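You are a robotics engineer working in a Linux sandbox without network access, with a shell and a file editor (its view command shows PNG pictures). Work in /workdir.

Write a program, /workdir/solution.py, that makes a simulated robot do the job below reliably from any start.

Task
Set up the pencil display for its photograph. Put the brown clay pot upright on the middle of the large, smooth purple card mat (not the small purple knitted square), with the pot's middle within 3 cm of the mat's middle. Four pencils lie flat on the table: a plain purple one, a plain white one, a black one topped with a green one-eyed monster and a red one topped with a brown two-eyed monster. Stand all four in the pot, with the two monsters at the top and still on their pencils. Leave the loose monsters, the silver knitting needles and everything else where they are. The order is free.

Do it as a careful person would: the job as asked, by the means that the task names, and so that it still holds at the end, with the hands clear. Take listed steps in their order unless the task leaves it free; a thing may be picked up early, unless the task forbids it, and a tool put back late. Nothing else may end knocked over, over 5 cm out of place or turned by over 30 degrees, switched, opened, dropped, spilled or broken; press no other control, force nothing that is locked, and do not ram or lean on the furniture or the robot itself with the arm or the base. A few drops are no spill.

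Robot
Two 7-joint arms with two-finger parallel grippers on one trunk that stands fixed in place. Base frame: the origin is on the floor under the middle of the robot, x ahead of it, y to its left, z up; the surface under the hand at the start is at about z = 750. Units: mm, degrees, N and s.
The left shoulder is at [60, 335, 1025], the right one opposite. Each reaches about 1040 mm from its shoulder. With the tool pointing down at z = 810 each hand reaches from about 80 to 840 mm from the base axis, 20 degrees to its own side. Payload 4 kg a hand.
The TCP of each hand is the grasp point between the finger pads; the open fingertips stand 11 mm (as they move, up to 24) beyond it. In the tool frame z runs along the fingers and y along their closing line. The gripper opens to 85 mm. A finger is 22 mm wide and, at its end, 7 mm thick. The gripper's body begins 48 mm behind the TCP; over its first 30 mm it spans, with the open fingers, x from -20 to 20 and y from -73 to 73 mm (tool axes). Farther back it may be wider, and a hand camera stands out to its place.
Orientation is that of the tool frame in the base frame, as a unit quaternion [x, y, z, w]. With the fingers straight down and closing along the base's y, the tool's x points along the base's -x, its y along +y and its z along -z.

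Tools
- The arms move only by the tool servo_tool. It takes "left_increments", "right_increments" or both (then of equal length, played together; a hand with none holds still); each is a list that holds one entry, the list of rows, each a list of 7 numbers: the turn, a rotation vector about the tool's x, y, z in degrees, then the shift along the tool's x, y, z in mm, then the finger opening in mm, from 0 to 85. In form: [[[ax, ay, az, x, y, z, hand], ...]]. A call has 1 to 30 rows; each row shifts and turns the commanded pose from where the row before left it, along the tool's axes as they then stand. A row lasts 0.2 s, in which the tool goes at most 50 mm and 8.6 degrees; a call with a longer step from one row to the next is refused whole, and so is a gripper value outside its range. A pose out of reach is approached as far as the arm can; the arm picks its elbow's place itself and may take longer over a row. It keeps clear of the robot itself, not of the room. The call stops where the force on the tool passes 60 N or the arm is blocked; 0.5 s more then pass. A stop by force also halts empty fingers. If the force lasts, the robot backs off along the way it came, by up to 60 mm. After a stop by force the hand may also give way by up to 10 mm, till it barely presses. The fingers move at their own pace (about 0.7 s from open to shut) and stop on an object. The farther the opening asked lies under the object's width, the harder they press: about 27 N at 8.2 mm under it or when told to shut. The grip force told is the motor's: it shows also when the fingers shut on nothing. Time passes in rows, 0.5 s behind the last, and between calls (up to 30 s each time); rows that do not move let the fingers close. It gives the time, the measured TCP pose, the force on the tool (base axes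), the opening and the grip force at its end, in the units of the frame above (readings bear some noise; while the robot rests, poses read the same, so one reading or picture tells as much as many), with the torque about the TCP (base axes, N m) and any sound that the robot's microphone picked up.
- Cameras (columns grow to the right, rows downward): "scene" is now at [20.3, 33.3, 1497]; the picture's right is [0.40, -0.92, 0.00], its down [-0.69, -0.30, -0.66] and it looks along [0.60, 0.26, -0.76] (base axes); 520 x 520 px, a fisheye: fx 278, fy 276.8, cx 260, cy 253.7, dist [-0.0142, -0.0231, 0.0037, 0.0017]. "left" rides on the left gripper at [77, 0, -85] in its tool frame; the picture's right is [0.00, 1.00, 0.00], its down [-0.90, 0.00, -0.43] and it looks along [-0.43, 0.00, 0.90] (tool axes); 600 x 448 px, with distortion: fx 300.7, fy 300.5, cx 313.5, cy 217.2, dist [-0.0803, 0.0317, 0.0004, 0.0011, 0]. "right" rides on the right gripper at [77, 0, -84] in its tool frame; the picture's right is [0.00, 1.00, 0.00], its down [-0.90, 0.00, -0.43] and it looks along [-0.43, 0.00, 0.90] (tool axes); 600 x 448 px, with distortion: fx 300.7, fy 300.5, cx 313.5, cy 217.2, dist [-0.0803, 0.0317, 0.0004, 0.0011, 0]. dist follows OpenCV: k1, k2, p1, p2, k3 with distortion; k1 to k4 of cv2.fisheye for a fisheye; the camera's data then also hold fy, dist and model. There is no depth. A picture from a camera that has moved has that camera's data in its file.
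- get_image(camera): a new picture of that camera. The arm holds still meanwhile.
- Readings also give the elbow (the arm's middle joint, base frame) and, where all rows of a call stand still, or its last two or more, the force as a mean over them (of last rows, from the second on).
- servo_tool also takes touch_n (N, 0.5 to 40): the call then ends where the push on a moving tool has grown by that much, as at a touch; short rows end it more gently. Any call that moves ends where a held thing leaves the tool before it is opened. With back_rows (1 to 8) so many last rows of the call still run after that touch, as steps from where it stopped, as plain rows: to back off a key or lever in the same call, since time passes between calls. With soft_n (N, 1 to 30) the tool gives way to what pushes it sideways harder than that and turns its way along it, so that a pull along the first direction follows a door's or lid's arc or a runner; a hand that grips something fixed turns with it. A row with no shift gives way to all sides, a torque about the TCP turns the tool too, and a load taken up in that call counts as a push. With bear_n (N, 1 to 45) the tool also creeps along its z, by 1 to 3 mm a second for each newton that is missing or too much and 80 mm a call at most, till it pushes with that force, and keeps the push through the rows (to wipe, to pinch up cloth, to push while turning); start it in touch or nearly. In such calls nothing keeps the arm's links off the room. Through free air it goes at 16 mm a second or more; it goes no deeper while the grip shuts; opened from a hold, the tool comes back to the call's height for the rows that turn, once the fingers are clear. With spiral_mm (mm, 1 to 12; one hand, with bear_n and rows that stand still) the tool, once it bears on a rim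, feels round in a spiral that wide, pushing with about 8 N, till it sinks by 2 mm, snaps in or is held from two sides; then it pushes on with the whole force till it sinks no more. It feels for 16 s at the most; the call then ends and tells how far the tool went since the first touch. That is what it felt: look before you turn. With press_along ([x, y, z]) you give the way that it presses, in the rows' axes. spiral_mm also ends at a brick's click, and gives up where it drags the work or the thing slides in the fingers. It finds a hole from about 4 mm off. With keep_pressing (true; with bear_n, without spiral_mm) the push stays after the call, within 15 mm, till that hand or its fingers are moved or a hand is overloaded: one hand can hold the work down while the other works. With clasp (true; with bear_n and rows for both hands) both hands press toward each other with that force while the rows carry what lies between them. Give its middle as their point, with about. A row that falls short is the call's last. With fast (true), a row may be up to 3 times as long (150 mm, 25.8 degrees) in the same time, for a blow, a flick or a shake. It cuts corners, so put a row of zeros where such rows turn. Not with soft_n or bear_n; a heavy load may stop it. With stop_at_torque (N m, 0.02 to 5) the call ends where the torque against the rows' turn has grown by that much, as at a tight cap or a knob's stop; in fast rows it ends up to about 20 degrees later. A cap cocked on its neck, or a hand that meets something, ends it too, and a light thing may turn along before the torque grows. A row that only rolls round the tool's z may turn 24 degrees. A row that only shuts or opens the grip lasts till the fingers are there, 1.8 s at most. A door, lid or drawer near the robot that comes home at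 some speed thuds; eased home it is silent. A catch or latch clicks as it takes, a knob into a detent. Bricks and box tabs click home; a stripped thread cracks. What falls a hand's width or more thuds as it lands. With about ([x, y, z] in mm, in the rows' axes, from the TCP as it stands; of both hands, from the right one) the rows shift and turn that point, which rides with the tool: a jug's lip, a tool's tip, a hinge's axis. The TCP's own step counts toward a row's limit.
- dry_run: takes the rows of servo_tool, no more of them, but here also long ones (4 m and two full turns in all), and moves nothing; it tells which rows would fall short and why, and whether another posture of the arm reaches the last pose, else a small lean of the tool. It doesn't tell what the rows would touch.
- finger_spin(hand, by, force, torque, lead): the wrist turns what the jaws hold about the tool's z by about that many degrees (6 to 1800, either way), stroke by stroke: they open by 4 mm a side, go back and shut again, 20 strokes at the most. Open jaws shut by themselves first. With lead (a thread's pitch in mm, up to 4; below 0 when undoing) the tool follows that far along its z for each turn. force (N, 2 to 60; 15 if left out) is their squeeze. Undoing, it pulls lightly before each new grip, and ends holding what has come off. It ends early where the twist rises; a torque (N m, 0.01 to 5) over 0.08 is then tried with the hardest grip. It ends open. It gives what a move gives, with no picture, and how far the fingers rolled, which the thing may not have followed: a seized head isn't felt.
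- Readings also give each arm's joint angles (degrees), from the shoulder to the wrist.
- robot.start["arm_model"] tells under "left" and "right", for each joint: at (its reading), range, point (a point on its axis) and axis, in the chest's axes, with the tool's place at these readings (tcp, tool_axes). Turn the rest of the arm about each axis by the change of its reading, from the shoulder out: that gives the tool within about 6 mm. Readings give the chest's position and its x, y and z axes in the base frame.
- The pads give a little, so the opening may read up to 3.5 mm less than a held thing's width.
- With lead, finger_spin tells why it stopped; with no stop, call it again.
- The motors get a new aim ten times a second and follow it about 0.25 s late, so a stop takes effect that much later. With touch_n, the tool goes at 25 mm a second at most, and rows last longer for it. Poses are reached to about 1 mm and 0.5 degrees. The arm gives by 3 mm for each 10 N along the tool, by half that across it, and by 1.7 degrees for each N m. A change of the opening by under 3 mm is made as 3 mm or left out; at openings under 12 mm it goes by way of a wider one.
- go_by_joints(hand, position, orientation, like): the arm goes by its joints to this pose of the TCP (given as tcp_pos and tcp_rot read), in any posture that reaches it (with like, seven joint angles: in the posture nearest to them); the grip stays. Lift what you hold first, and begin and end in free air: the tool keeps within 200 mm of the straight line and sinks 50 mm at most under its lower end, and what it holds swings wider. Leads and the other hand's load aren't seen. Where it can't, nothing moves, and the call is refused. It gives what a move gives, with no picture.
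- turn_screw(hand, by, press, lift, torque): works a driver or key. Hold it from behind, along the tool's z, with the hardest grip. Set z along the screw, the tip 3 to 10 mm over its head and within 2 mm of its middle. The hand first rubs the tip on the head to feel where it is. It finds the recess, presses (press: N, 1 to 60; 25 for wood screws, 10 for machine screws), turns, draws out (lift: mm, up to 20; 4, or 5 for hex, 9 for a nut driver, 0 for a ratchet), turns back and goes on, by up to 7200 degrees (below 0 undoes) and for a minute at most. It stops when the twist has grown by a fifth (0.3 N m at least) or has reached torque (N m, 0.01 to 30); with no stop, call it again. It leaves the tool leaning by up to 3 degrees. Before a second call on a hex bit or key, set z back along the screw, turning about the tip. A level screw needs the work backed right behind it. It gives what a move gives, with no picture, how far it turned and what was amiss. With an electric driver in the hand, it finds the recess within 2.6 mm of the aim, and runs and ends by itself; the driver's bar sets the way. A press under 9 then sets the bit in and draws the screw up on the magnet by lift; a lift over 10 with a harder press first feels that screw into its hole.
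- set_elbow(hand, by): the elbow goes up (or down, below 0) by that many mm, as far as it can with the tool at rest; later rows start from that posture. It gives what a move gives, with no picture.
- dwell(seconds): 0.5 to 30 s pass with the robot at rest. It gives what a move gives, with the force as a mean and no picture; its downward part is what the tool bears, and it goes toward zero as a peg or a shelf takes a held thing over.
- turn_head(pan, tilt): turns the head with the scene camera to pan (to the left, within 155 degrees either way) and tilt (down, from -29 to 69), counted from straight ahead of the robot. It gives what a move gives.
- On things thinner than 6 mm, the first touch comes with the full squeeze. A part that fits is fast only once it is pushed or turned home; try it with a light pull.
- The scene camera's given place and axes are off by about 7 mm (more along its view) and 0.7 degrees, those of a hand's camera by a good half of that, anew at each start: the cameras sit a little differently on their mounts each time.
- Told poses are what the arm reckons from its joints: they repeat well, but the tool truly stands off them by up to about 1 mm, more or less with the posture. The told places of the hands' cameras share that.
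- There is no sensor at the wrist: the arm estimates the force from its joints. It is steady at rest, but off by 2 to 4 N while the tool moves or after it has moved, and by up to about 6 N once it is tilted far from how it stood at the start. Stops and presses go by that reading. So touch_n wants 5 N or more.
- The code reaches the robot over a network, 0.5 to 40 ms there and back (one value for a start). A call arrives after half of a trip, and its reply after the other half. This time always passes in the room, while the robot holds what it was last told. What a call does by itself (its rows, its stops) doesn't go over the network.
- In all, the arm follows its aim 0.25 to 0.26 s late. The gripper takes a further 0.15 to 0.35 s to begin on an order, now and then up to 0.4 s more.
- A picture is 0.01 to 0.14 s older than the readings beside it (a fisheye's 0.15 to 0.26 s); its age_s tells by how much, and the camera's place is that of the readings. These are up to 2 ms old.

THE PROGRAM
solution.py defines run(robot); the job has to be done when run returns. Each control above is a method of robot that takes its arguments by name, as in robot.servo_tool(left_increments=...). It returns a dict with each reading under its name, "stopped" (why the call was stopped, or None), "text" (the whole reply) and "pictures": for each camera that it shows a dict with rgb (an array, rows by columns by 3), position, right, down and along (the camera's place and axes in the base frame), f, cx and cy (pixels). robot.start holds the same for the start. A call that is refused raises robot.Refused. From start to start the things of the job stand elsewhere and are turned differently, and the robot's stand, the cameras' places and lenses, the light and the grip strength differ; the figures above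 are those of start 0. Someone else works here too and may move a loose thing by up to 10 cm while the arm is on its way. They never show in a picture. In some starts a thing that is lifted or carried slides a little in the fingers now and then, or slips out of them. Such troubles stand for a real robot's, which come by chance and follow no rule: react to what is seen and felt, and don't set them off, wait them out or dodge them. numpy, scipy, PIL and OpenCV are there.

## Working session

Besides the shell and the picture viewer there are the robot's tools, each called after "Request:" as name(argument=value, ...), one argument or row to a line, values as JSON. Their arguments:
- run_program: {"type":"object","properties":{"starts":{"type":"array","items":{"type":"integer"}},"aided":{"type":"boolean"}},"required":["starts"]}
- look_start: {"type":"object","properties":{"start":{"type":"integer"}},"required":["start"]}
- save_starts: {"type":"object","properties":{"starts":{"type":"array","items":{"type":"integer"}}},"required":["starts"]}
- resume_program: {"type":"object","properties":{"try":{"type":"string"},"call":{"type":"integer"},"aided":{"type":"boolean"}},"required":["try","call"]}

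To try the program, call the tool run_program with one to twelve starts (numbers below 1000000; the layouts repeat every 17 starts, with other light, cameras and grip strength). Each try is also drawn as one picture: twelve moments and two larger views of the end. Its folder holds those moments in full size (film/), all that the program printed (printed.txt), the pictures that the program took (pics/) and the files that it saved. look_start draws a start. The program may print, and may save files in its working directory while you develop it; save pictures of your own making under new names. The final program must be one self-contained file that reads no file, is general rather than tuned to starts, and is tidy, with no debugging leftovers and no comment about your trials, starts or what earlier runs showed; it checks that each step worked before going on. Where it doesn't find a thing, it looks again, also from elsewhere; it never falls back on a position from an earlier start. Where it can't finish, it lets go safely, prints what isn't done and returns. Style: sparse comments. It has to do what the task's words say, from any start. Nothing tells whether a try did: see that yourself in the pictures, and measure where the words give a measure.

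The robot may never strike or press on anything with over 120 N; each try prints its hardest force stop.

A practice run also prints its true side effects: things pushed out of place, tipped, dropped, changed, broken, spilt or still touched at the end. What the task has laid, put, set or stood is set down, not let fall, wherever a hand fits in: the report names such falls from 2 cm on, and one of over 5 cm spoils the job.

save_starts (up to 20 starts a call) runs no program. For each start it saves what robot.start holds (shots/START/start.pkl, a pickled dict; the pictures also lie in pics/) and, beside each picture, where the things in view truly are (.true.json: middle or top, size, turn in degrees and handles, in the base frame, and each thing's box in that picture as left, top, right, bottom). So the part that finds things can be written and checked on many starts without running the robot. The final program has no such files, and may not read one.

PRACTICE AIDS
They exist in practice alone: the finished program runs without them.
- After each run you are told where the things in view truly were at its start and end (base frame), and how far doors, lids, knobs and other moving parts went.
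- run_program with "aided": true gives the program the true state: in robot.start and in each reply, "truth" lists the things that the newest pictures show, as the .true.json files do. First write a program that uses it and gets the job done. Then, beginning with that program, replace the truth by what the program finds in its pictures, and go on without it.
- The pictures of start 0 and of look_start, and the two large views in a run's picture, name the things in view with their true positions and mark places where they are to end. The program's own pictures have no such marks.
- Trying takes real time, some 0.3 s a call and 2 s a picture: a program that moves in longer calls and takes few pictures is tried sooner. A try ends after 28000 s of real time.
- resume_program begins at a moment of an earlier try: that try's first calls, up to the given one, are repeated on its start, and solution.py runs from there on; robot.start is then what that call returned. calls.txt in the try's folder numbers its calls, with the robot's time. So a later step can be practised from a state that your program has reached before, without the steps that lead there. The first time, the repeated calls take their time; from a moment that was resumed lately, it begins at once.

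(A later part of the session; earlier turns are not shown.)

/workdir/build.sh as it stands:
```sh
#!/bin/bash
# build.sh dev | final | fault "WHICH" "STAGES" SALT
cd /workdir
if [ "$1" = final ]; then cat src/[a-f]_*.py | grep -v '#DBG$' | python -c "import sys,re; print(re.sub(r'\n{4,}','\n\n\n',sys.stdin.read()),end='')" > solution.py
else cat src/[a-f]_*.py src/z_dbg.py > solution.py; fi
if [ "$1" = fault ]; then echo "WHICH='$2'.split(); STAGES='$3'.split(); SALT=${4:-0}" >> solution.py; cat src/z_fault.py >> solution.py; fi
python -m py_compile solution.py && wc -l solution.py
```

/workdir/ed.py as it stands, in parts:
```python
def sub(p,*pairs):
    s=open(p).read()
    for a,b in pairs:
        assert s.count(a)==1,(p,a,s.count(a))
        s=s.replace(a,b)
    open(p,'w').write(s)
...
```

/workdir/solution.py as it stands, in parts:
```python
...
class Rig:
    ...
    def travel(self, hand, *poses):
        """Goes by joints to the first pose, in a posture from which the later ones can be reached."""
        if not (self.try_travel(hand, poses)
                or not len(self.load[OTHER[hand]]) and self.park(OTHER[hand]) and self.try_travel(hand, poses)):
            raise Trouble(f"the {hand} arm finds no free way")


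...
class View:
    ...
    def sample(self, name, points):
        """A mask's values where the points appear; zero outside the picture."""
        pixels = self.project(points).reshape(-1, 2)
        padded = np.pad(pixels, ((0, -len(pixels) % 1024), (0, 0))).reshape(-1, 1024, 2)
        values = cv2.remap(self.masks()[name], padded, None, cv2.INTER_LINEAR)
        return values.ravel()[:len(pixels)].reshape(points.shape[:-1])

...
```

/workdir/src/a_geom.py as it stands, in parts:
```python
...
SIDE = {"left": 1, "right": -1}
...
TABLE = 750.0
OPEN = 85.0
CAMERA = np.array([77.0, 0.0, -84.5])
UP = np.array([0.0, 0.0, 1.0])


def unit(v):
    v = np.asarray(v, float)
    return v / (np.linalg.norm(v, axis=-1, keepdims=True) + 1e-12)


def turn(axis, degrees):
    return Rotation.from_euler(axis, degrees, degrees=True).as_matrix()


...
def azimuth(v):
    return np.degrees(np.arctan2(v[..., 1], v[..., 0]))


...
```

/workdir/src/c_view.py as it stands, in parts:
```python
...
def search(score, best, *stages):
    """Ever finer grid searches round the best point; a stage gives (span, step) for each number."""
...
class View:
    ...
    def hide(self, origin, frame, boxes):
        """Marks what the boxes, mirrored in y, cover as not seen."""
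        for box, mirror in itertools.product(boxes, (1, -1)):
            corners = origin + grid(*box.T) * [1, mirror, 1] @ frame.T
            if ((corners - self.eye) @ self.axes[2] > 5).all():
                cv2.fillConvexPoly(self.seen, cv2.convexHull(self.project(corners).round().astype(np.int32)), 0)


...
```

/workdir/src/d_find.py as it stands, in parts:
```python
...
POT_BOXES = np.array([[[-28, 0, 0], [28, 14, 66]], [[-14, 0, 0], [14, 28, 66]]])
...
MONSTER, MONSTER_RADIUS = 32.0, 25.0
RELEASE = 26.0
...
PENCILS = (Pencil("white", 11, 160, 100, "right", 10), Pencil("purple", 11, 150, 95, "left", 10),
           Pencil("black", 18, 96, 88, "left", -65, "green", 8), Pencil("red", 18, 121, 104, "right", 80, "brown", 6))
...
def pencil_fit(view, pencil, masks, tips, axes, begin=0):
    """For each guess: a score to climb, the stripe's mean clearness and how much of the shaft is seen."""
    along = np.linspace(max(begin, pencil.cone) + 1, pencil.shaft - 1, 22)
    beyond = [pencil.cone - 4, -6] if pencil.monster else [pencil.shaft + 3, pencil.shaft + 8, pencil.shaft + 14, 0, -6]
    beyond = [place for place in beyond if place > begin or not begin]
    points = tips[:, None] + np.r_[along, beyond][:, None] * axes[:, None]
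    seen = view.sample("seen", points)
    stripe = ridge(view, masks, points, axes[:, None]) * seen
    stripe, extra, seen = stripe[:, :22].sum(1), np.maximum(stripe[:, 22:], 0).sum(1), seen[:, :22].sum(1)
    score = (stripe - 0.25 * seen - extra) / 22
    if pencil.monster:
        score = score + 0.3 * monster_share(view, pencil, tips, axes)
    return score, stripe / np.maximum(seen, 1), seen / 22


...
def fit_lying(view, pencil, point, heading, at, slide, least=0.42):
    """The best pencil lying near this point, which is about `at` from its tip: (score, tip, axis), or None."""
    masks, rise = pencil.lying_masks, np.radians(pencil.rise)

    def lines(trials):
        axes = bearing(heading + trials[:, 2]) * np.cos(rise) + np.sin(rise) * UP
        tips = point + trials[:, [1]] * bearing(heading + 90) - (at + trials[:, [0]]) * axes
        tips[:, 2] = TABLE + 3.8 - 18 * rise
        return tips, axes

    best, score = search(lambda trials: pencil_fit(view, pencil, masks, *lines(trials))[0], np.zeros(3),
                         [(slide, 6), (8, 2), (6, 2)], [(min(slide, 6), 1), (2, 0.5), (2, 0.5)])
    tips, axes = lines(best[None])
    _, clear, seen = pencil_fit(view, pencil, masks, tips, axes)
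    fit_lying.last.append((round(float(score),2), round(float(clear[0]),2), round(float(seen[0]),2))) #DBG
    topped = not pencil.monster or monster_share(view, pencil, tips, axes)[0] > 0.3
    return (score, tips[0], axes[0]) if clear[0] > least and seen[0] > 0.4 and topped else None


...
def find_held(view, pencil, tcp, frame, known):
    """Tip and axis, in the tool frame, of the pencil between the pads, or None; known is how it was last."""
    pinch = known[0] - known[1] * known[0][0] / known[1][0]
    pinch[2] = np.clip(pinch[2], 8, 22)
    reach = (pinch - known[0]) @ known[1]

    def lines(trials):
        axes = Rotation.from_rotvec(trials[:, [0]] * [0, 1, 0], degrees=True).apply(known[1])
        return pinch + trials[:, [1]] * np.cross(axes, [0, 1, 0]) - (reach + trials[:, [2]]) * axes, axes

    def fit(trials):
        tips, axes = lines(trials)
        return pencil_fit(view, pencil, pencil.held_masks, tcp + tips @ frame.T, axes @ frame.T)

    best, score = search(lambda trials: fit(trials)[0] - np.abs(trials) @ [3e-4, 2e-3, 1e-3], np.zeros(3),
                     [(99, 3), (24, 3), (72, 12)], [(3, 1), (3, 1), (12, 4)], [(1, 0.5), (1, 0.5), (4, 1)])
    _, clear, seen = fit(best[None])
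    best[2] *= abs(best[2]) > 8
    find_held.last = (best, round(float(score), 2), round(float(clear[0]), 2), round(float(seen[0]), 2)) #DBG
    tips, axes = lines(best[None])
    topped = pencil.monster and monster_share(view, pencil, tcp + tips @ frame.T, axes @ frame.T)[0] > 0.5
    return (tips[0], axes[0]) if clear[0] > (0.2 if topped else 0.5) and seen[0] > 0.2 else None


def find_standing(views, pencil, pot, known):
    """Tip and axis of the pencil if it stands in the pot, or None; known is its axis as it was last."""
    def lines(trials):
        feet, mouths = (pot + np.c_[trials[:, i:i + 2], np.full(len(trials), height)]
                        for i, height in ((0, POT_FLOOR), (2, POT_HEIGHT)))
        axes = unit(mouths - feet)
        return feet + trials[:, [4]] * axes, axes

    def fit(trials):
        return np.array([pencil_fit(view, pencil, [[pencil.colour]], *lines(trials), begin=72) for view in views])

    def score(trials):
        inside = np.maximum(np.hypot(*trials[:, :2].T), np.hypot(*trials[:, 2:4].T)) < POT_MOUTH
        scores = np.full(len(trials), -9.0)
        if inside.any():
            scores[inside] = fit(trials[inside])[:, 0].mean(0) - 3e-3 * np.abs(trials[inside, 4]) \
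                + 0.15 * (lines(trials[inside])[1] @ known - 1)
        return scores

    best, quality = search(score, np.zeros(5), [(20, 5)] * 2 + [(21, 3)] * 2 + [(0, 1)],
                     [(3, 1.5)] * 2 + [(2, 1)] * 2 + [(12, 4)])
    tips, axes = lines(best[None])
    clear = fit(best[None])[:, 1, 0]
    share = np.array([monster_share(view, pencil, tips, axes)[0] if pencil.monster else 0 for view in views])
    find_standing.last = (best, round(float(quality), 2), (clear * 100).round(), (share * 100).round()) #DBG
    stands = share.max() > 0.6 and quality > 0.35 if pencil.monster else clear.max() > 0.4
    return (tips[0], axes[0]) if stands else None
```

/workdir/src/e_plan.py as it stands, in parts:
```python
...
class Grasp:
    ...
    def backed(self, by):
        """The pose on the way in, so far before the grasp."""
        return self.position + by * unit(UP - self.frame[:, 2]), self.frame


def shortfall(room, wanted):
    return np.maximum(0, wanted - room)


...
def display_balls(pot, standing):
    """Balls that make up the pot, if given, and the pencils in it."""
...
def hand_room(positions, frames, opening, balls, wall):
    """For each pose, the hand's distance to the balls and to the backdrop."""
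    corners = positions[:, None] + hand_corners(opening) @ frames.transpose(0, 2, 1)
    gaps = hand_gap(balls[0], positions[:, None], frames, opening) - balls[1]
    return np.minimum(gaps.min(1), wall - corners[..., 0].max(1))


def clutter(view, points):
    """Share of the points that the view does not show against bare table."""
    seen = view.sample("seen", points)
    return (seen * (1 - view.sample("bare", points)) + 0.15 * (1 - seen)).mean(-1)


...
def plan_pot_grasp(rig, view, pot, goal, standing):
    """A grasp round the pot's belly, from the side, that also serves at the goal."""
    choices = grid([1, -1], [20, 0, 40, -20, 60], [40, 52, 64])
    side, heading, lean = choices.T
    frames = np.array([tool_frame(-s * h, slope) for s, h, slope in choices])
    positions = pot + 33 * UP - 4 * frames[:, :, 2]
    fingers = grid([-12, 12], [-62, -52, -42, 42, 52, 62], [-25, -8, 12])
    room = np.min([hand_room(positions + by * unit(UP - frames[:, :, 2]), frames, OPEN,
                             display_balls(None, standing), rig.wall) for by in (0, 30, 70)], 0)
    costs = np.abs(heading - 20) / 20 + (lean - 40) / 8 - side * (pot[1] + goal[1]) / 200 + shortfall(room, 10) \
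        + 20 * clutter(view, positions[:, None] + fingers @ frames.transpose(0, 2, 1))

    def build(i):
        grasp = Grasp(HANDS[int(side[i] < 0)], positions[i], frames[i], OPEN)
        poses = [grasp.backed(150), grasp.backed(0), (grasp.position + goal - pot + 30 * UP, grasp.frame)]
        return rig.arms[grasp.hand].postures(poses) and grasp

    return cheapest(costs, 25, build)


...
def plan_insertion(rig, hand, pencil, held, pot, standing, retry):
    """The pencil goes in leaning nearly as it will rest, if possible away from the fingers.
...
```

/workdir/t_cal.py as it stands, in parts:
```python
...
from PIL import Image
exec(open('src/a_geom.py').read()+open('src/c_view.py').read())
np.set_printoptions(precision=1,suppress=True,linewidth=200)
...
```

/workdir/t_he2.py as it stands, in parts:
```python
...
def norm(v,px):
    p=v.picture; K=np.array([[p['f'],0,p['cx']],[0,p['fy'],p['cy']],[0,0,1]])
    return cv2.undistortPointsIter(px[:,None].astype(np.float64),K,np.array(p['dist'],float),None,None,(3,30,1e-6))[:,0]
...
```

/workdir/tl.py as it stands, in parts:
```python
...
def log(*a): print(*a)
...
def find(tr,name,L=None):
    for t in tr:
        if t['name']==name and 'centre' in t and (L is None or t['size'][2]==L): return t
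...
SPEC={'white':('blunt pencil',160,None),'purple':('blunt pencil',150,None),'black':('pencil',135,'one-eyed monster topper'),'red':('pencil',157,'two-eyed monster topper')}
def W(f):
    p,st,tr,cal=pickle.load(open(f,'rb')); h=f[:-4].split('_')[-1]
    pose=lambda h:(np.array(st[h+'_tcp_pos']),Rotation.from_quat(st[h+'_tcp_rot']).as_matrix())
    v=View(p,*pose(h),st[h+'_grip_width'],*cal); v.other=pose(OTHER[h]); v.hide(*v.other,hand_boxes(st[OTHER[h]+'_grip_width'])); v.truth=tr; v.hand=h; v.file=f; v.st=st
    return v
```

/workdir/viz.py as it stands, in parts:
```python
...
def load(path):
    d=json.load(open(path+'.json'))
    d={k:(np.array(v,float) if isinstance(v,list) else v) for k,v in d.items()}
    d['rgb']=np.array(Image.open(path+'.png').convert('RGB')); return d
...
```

View /tmp/a.png

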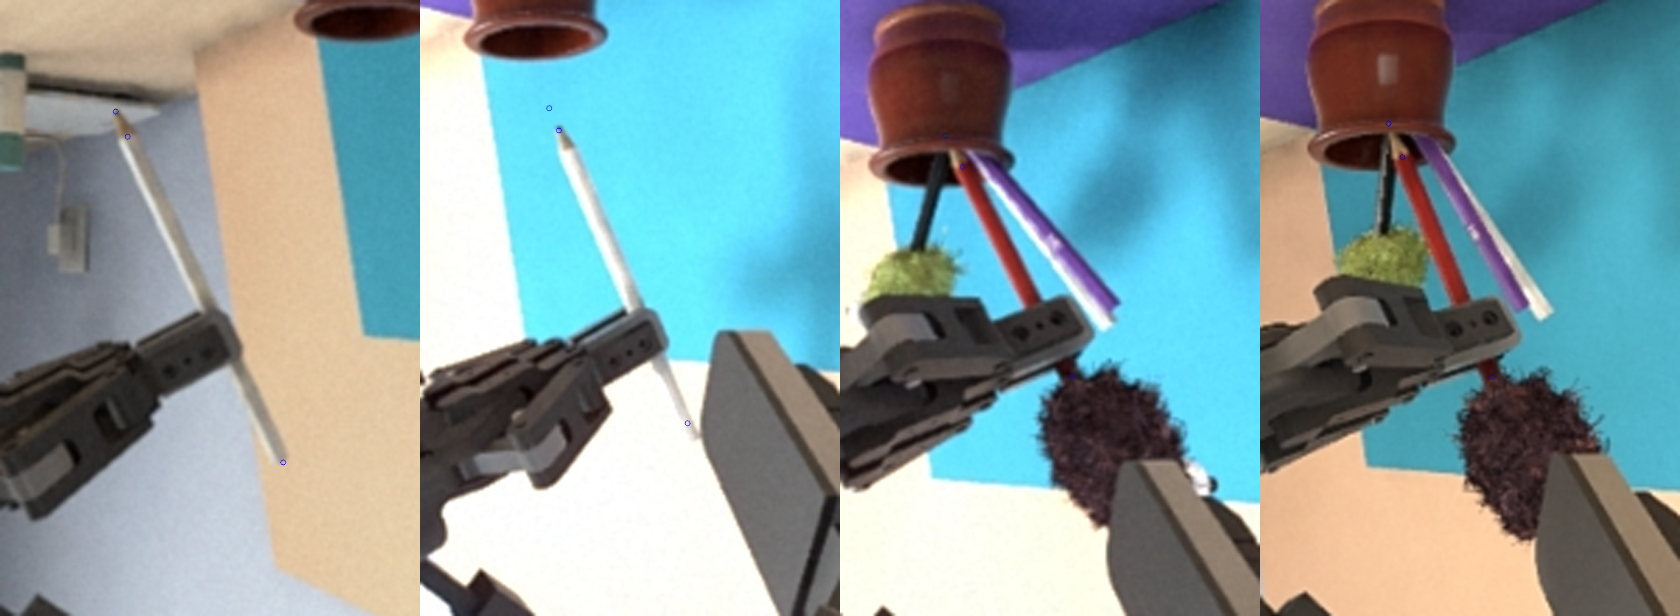

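```bash
cd /workdir && cat > t_h3.py <<'E'
from tl import *
import re
def fh(view,pencil,tcp,frame,known):
    pinch = known[0] - known[1] * known[0][0] / known[1][0]
    pinch[2] = np.clip(pinch[2], 8, 22)
    reach = (pinch - known[0]) @ known[1]
    def lines(trials):
        axes = Rotation.from_rotvec(trials[:, [0]] * [0, 1, 0], degrees=True).apply(known[1])
        return pinch + trials[:, [1]] * np.cross(axes, [0, 1, 0]) - (reach + trials[:, [2]]) * axes, axes
    def fit(trials):
        tips, axes = lines(trials)
        return pencil_fit(view, pencil, pencil.held_masks, tcp + tips @ frame.T, axes @ frame.T)
    sc=lambda trials: fit(trials)[0] - np.abs(trials) @ [3e-4, 2e-3, 1e-3]
    best,score=search(sc,np.zeros(3),[(9, 3), (12, 3), (72, 12)], [(3, 1), (3, 1), (12, 4)], [(1, 0.5), (1, 0.5), (4, 1)])
    b0,s0=search(sc,best*[1,1,0],[(2,0.5),(2,0.5),(0,1)])
    return best,score-s0
res=[]
for run in sys.argv[1:]:
  for d in sorted(glob.glob(f'runs/{run}*')):
    txt=open(d+'/log.txt').read()
    for m in re.finditer(r'look (\d+) see_held \w+ t\d+\s+pot\((\d+),(-?\d+).*\n.*\n.*\n\s+helderr (\w+) \[([^\]]*)\] tilt\S+ held \[([^\]]*)\] \[([^\]]*)\]',txt):
        n,px,py,col,e,h0,h1=m.groups(); e,h0,h1=[np.array(x.split(),float) for x in(e,h0,h1)]
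        P=[p for p in PENCILS if p.colour==col][0]
        v=W(glob.glob(f'{d}/{int(n):03d}_*.pkl')[0]); v.hide(np.array([int(px),int(py),750.]),np.eye(3),POT_BOXES)
        g=find_held(v,P,*v.other,(h0,unit(h1)))
        if not g: continue
        t=find(v.truth,*SPEC[col][:2]); c=(np.array(t['centre'])-v.other[0])@v.other[1]
        tip=g[0]+((c-g[0])@g[1]-SPEC[col][1]/2)*g[1]
        z=(v.other[0]+v.other[1]@tip)[2]
        res.append((col,d,n,z,-tip@g[1],[fh(v,P,*v.other,(tip+s*g[1],g[1])) for s in(0,-3,3,15,-15,30,-30)]))
pickle.dump(res,open('/tmp/h3.pkl','wb'))
E
time python t_h3.py 018 019 020 && python - <<'E'
import pickle,numpy as np
np.set_printoptions(precision=2,suppress=True,linewidth=200)
res=pickle.load(open('/tmp/h3.pkl','rb'))
for col in 'white purple black red'.split():
  for inside in(0,1):
    r=[x for x in res if x[0]==col and (x[3]<815)==inside]
    S=np.array([[[b[2],g] for b,g in x[5]] for x in r])
    print(col,'inside' if inside else 'out',len(r),'reach',np.percentile([x[4] for x in r],[0,10,50,90,100]))
    f=np.abs(S[:,:3,0])>8
    print('  false',f.sum(),np.sort(S[:,:3,1][f])[::-1][:8])
    for k,s in((3,15),(4,-15),(5,30),(6,-30)):
        print('  true',s,'ok%.2f'%(np.abs(S[:,k,0]-s)<8).mean(),'gain',np.percentile(S[:,k,1],[5,25,50,75]))
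E
```

```text
white out 66 reach [ 81.16  97.49  99.67 101.03 101.62]
  false 19 [0.1  0.09 0.09 0.09 0.07 0.07 0.06 0.06]
  true 15 ok0.89 gain [0.1  0.13 0.14 0.17]
  true -15 ok0.86 gain [0.01 0.05 0.11 0.14]
  true 30 ok0.89 gain [0.16 0.22 0.24 0.25]
  true -30 ok0.85 gain [0.04 0.12 0.16 0.19]
white inside 30 reach [ 81.78  96.9   99.89 101.1  101.87]
  false 2 [0.06 0.02]
  true 15 ok0.83 gain [0.03 0.04 0.04 0.05]
  true -15 ok1.00 gain [0.12 0.14 0.15 0.17]
  true 30 ok0.93 gain [0.16 0.18 0.19 0.2 ]
  true -30 ok1.00 gain [0.2  0.21 0.22 0.23]
purple out 59 reach [93.73 94.54 95.87 97.11 98.56]
  false 0 []
  true 15 ok1.00 gain [0.09 0.11 0.13 0.14]
  true -15 ok1.00 gain [0.16 0.18 0.19 0.2 ]
  true 30 ok1.00 gain [0.19 0.21 0.23 0.24]
  true -30 ok1.00 gain [0.22 0.24 0.25 0.26]
purple inside 29 reach [93.86 94.49 95.97 97.21 98.21]
  false 2 [0.02 0.01]
  true 15 ok1.00 gain [0.06 0.08 0.09 0.11]
  true -15 ok1.00 gain [0.13 0.14 0.15 0.16]
  true 30 ok1.00 gain [0.19 0.22 0.23 0.25]
  true -30 ok1.00 gain [0.15 0.19 0.2  0.21]
black out 59 reach [86.67 87.32 89.38 91.31 92.72]
  false 2 [0.14 0.01]
  true 15 ok0.98 gain [0.23 0.26 0.28 0.32]
  true -15 ok1.00 gain [0.07 0.08 0.1  0.12]
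  true 30 ok1.00 gain [0.53 0.57 0.61 0.64]
  true -30 ok0.98 gain [0.32 0.37 0.38 0.41]
black inside 28 reach [87.27 88.02 89.7  91.39 93.01]
  false 3 [0.01 0.01 0.01]
  true 15 ok1.00 gain [0.21 0.25 0.27 0.29]
  true -15 ok0.71 gain [0.05 0.05 0.05 0.07]
  true 30 ok0.96 gain [0.47 0.56 0.58 0.6 ]
  true -30 ok0.68 gain [0.22 0.25 0.27 0.29]
red out 58 reach [ 91.91 104.49 105.83 107.1  107.57]
  false 2 [0.04 0.03]
  true 15 ok1.00 gain [0.16 0.18 0.21 0.23]
  true -15 ok0.91 gain [0.02 0.03 0.06 0.08]
  true 30 ok0.98 gain [0.5  0.54 0.56 0.57]
  true -30 ok0.90 gain [0.17 0.22 0.24 0.27]
red inside 29 reach [ 93.43 104.42 105.71 107.01 107.54]
  false 10 [0.07 0.05 0.03 0.03 0.02 0.02 0.02 0.02]
  true 15 ok0.79 gain [0.08 0.13 0.18 0.22]
  true -15 ok0.28 gain [0.   0.   0.01 0.03]
  true 30 ok0.86 gain [0.4  0.45 0.49 0.54]
  true -30 ok0.34 gain [0.1  0.11 0.13 0.17]
real	1m26.553s
user	1m26.806s
sys	0m1.316s
```

```bash
cd /workdir && cat ed.py; python - <<'E'
from ed import *
sub('src/d_find.py',
('''    best, score = search(lambda trials: fit(trials)[0] - np.abs(trials) @ [3e-4, 2e-3, 1e-3], np.zeros(3),
                     [(99, 3), (24, 3), (72, 12)], [(3, 1), (3, 1), (12, 4)], [(1, 0.5), (1, 0.5), (4, 1)])
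    _, clear, seen = fit(best[None])
    best[2] *= abs(best[2]) > 8
    find_held.last = (best, round(float(score), 2), round(float(clear[0]), 2), round(float(seen[0]), 2)) #DBG
''','''    def score(trials):
        return fit(trials)[0] - np.abs(trials) @ [3e-4, 2e-3, 1e-3] - 0.1 * (trials[:, 2] != 0)

    best, _ = search(score, np.zeros(3), [(99, 3), (24, 3), (72, 12)], [(3, 1), (3, 1), (12, 4)],
                     [(1, 0.5), (1, 0.5), (4, 1)])
    _, clear, seen = fit(best[None])
    find_held.last = (best, round(float(score(best[None])[0]), 2), round(float(clear[0]), 2), round(float(seen[0]), 2)) #DBG
'''),
('''    best, quality = search(score, np.zeros(5), [(20, 5)] * 2 + [(21, 3)] * 2 + [(0, 1)],
                     [(3''','''    best, quality = search(score, np.zeros(5), [(20, 5)] * 2 + [(21, 3)] * 2 + [(0, 1)],
                           [(3'''))
E
awk 'length>120 && !/#DBG$/ {print FILENAME":"FNR": "length": "$0}' src/[a-f]_*.py
```

```text
def sub(p,*pairs):
    s=open(p).read()
    for a,b in pairs:
        assert s.count(a)==1,(p,a,s.count(a))
        s=s.replace(a,b)
    open(p,'w').write(s)
def between(p,a,b,new):
    s=open(p).read(); i=s.index(a); j=s.index(b,i) if b else len(s); open(p,'w').write(s[:i]+new+s[j:])
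src/d_find.py:144: 123:     light = view.sample("light", tip + np.arange(0, 7.0)[:, None, None] * axis + np.arange(-5, 5.1, 0.5)[:, None] * across)
src/e_plan.py:22: 124:     return tips[..., None, :] + along[:, None] * axes[..., None, :], np.where(along > pencil.shaft + 1, MONSTER_RADIUS, 4.0)
src/e_plan.py:51: 126:     return np.stack([axes, np.cross(normals, axes), normals], -1) @ np.array([held_axis, np.cross(normal, held_axis), normal])
src/e_plan.py:91: 130:     frames = Rotation.from_euler("ZYX", np.c_[azimuth(axis) + flip, pitch + 180, roll], degrees=True).as_matrix() @ turn("z", 180)
src/e_plan.py:98: 129:     room = np.min([hand_room(positions + by * unit(UP - frames[:, :, 2]), frames, 30, balls, rig.wall) for by in (0, 40, 90)], 0)
src/e_plan.py:106: 149:     costs = 3.0 * (side != SIDE[pencil.hand]) + np.abs(shift + 10 * (retry % 3) * (pencil.grip > 90)) / 8 + 1.5 * (opening < 30) + 4.0 * (flip > 0) \
src/e_plan.py:109: 139:     reach = np.linalg.norm(positions - 300 * frames[:, :, 2] - np.c_[np.full(len(side), 60), 335 * side, np.full(len(side), 1025)], axis=1)
src/e_plan.py:152: 126:     for tips, opening in [(tips, 8) for tips in carried] + [(floor + by, RELEASE) for by in (0, asides, asides + 30 * backs)]:
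src/f_job.py:94: 123:             rig.travel(grasp.hand, grasp.backed(150), grasp.backed(0), (grasp.position + self.mat - self.pot, grasp.frame))
src/f_job.py:310: 121:             plan = plan_insertion(rig, hand, pencil, self.held, self.pot, self.standing, jams + (self.tries[pencil] > 2))
```

```bash
cd /workdir && python - <<'E'
from ed import *
sub('src/d_find.py',
('''    light = view.sample("light", tip + np.arange(0, 7.0)[:, None, None] * axis + np.arange(-5, 5.1, 0.5)[:, None] * across)
''','''    patch = tip + np.arange(0, 7.0)[:, None, None] * axis + np.arange(-5, 5.1, 0.5)[:, None] * across
    light = view.sample("light", patch)
'''),
('''    best, score = search(lambda trials: pencil_fit''','''    best, score = search(lambda trials: pencil_fit'''))
sub('src/e_plan.py',
('''    return tips[..., None, :] + along[:, None] * axes[..., None, :], np.where(along > pencil.shaft + 1, MONSTER_RADIUS, 4.0)
''','''    radii = np.where(along > pencil.shaft + 1, MONSTER_RADIUS, 4.0)
    return tips[..., None, :] + along[:, None] * axes[..., None, :], radii
'''),
('''    return np.stack([axes, np.cross(normals, axes), normals], -1) @ np.array([held_axis, np.cross(normal, held_axis), normal])
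''','''    in_tool = np.array([held_axis, np.cross(normal, held_axis), normal])
    return np.stack([axes, np.cross(normals, axes), normals], -1) @ in_tool
'''),
('''def clutter(view, points):''','''def approach_room(positions, frames, opening, balls, wall, stages):
    """The least room that the hand has on its way in to each grasp."""
    back = unit(UP - frames[:, :, 2])
    return np.min([hand_room(positions + by * back, frames, opening, balls, wall) for by in stages], 0)


def clutter(view, points):'''),
('''    room = np.min([hand_room(positions + by * unit(UP - frames[:, :, 2]), frames, OPEN,
                             display_balls(None, standing), rig.wall) for by in (0, 30, 70)], 0)
''','''    room = approach_room(positions, frames, OPEN, display_balls(None, standing), rig.wall, (0, 30, 70))
'''),
('''    frames = Rotation.from_euler("ZYX", np.c_[azimuth(axis) + flip, pitch + 180, roll], degrees=True).as_matrix() @ turn("z", 180)
''','''    frames = turn("ZYX", np.c_[azimuth(axis) + flip, pitch + 180, roll]) @ turn("z", 180)
'''),
('''    room = np.min([hand_room(positions + by * unit(UP - frames[:, :, 2]), frames, 30, balls, rig.wall) for by in (0, 40, 90)], 0)
''','''    room = approach_room(positions, frames, 30, balls, rig.wall, (0, 40, 90))
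'''),
('''    costs = 3.0 * (side != SIDE[pencil.hand]) + np.abs(shift + 10 * (retry % 3) * (pencil.grip > 90)) / 8 + 1.5 * (opening < 30) + 4.0 * (flip > 0) \\
        + np.abs(pitch) / 6 + np.abs(roll) / 1.5 + shortfall(room, 8) + 25 * clutter(view, prints) \\
        + shortfall(corners[:, behind, 2].min(1) - TABLE, 20)
    reach = np.linalg.norm(positions - 300 * frames[:, :, 2] - np.c_[np.full(len(side), 60), 335 * side, np.full(len(side), 1025)], axis=1)
''','''    wanted_shift = -10 * (retry % 3) * (pencil.grip > 90)
    costs = 3.0 * (side != SIDE[pencil.hand]) + np.abs(shift - wanted_shift) / 8 + 1.5 * (opening < 30) \\
        + 4.0 * (flip > 0) + np.abs(pitch) / 6 + np.abs(roll) / 1.5 + shortfall(room, 8) \\
        + 25 * clutter(view, prints) + shortfall(corners[:, behind, 2].min(1) - TABLE, 20)
    shoulders = np.where(side[:, None] > 0, SHOULDER, SHOULDER * [1, -1, 1])
    reach = np.linalg.norm(positions - 300 * frames[:, :, 2] - shoulders, axis=1)
'''),
('''    for tips, opening in [(tips, 8) for tips in carried] + [(floor + by, RELEASE) for by in (0, asides, asides + 30 * backs)]:
''','''    leaving = [floor, floor + asides, floor + asides + 30 * backs]
    for tips, opening in [(tips, 8) for tips in carried] + [(tips, RELEASE) for tips in leaving]:
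'''))
sub('src/a_geom.py',('CAMERA = np.array([77.0, 0.0, -84.5])\n','CAMERA = np.array([77.0, 0.0, -84.5])\nSHOULDER = np.array([60.0, 335.0, 1025.0])\n'))
sub('src/f_job.py',
('''            rig.travel(grasp.hand, grasp.backed(150), grasp.backed(0), (grasp.position + self.mat - self.pot, grasp.frame))
''','''            goal = grasp.position + self.mat - self.pot, grasp.frame
            rig.travel(grasp.hand, grasp.backed(150), grasp.backed(0), goal)
'''),
('''            plan = plan_insertion(rig, hand, pencil, self.held, self.pot, self.standing, jams + (self.tries[pencil] > 2))
''','''            retry = jams + (self.tries[pencil] > 2)
            plan = plan_insertion(rig, hand, pencil, self.held, self.pot, self.standing, retry)
'''))
sub('src/d_find.py',('''    beyond = [pencil.cone - 4, -6] if pencil.monster else [pencil.shaft + 3, pencil.shaft + 8, pencil.shaft + 14, 0, -6]
''','''    beyond = [pencil.cone - 4, -6] if pencil.monster else [*pencil.shaft + np.array([3, 8, 14]), 0, -6]
'''))
E
awk 'length>120 && !/#DBG$/ {print FILENAME":"FNR": "length": "$0}' src/[a-f]_*.py
cat > lint.py <<'E'
import ast,sys
src=open('solution.py').read(); t=ast.parse(src)
loads={n.id for n in ast.walk(t) if isinstance(n,ast.Name) and isinstance(n.ctx,ast.Load)}|{n.attr for n in ast.walk(t) if isinstance(n,ast.Attribute) and isinstance(n.ctx,ast.Load)}
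for f in ast.walk(t):
    if isinstance(f,(ast.FunctionDef,ast.ClassDef)) and f.name not in loads and not f.name.startswith('__'): print('unused def',f.name)
    if isinstance(f,ast.FunctionDef):
        st={n.id for n in ast.walk(f) if isinstance(n,ast.Name) and isinstance(n.ctx,ast.Store)}|{a.arg for a in f.args.args}
        ld={n.id for n in ast.walk(f) if isinstance(n,ast.Name) and isinstance(n.ctx,ast.Load)}
        u=st-ld-{'_','self'}
        if u: print(f.name,'unused',u)
    if isinstance(f,ast.Attribute) and isinstance(f.ctx,ast.Store) and f.attr not in loads: print('unused attr',f.attr)
for n in t.body:
    if isinstance(n,ast.Assign):
        for x in ast.walk(n.targets[0]):
            if isinstance(x,ast.Name) and x.id not in loads: print('unused global',x.id)
    if isinstance(n,(ast.Import,ast.ImportFrom)):
        for a in n.names:
            if (a.asname or a.name) not in loads: print('unused import',a.name)
import re
print('log' , len(re.findall(r'[^.]\blog\(',src)), 'DBG',src.count('DBG'),'long',sum(len(l)>120 for l in src.split('\n')))
E
./build.sh final && python lint.py
```

```text
1290 solution.py
unused def run
log 0 DBG 0 long 0
```

```bash
cd /workdir && ./build.sh dev && cp -r src bak/v7 && cat sm.py && grep -h TROUBLE runs/01[2-9]*/log.txt runs/020*/log.txt | sort | uniq -c
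```

```text
1356 solution.py
# sm.py NNN : compact summary of a batch
import sys,glob,re,numpy as np
for d in sorted(glob.glob(f'runs/{sys.argv[1]}_*'),key=lambda d:int(d.split('start')[1])):
    L=open(d+'/log.txt').read().splitlines(); out=[]; last={}; hist={}
    for i,l in enumerate(L):
        if l.startswith('  look'):
            for k,x,y,z,t in re.findall(r'(\w+)\((-?\d+),(-?\d+),(-?\d+)\)/(\d+)',l):
                p=np.array([x,y,z],float); q=last.get(k)
                if q is not None and 'place_pot' not in l and max(p[2],q[0][2])<(790 if k=='pot' else 780) and np.linalg.norm(p-q[0])>12: out.append(f'{i}:MOVE {k} {q[0].astype(int)}>{p.astype(int)}')
                last[k]=(p,int(t))
        elif l.startswith('TROUBLE'): out.append(f'{i}:'+l[12:60])
        elif 'INJECT' in l: out.append(f'{i}:'+l[3:].split('[')[0])
        elif 'REFUSED' in l: out.append(f'{i}:REFUSED')
        elif 'stopped:' in l and 'force on the tool changed' not in l: out.append(f'{i}:'+l[12:80])
        elif 'helderr' in l and l.endswith('True'): out.append(f'{i}:slip '+l.split()[1]+' '+l.split('held ')[1])
        elif l.startswith('> lay_down'): out.append(f'{i}:lay')
    pot=last.get('pot')
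    print(d[5:],L[-1][:8],*[f'{k[0]}{k[-1]}:{np.degrees(np.arctan2(*(v[0]-pot[0])[1::-1])):.0f}/{v[1]}/z{v[0][2]:.0f}' for k,v in last.items() if k!='pot'],'|',' | '.join(out)[:900])
     11 TROUBLE injected drop
      3 TROUBLE the black pencil is no longer where it was
      2 TROUBLE the black pencil is nowhere to be seen
     10 TROUBLE the purple pencil is no longer where it was
      1 TROUBLE the purple pencil is not in the fingers
      1 TROUBLE the purple pencil is nowhere to be seen
      4 TROUBLE the purple pencil left the fingers
      2 TROUBLE the purple pencil sits badly in the fingers
      1 TROUBLE the red pencil is not in the fingers
      1 TROUBLE the right arm finds no free way
      3 TROUBLE the right arm was stopped: stopped (right hand): the held thing left the tool; the commanded pose is now the measured one
      1 TROUBLE the white pencil is no longer where it was
      7 TROUBLE the white pencil left the fingers
      6 TROUBLE the white pencil sits badly in the fingers
```

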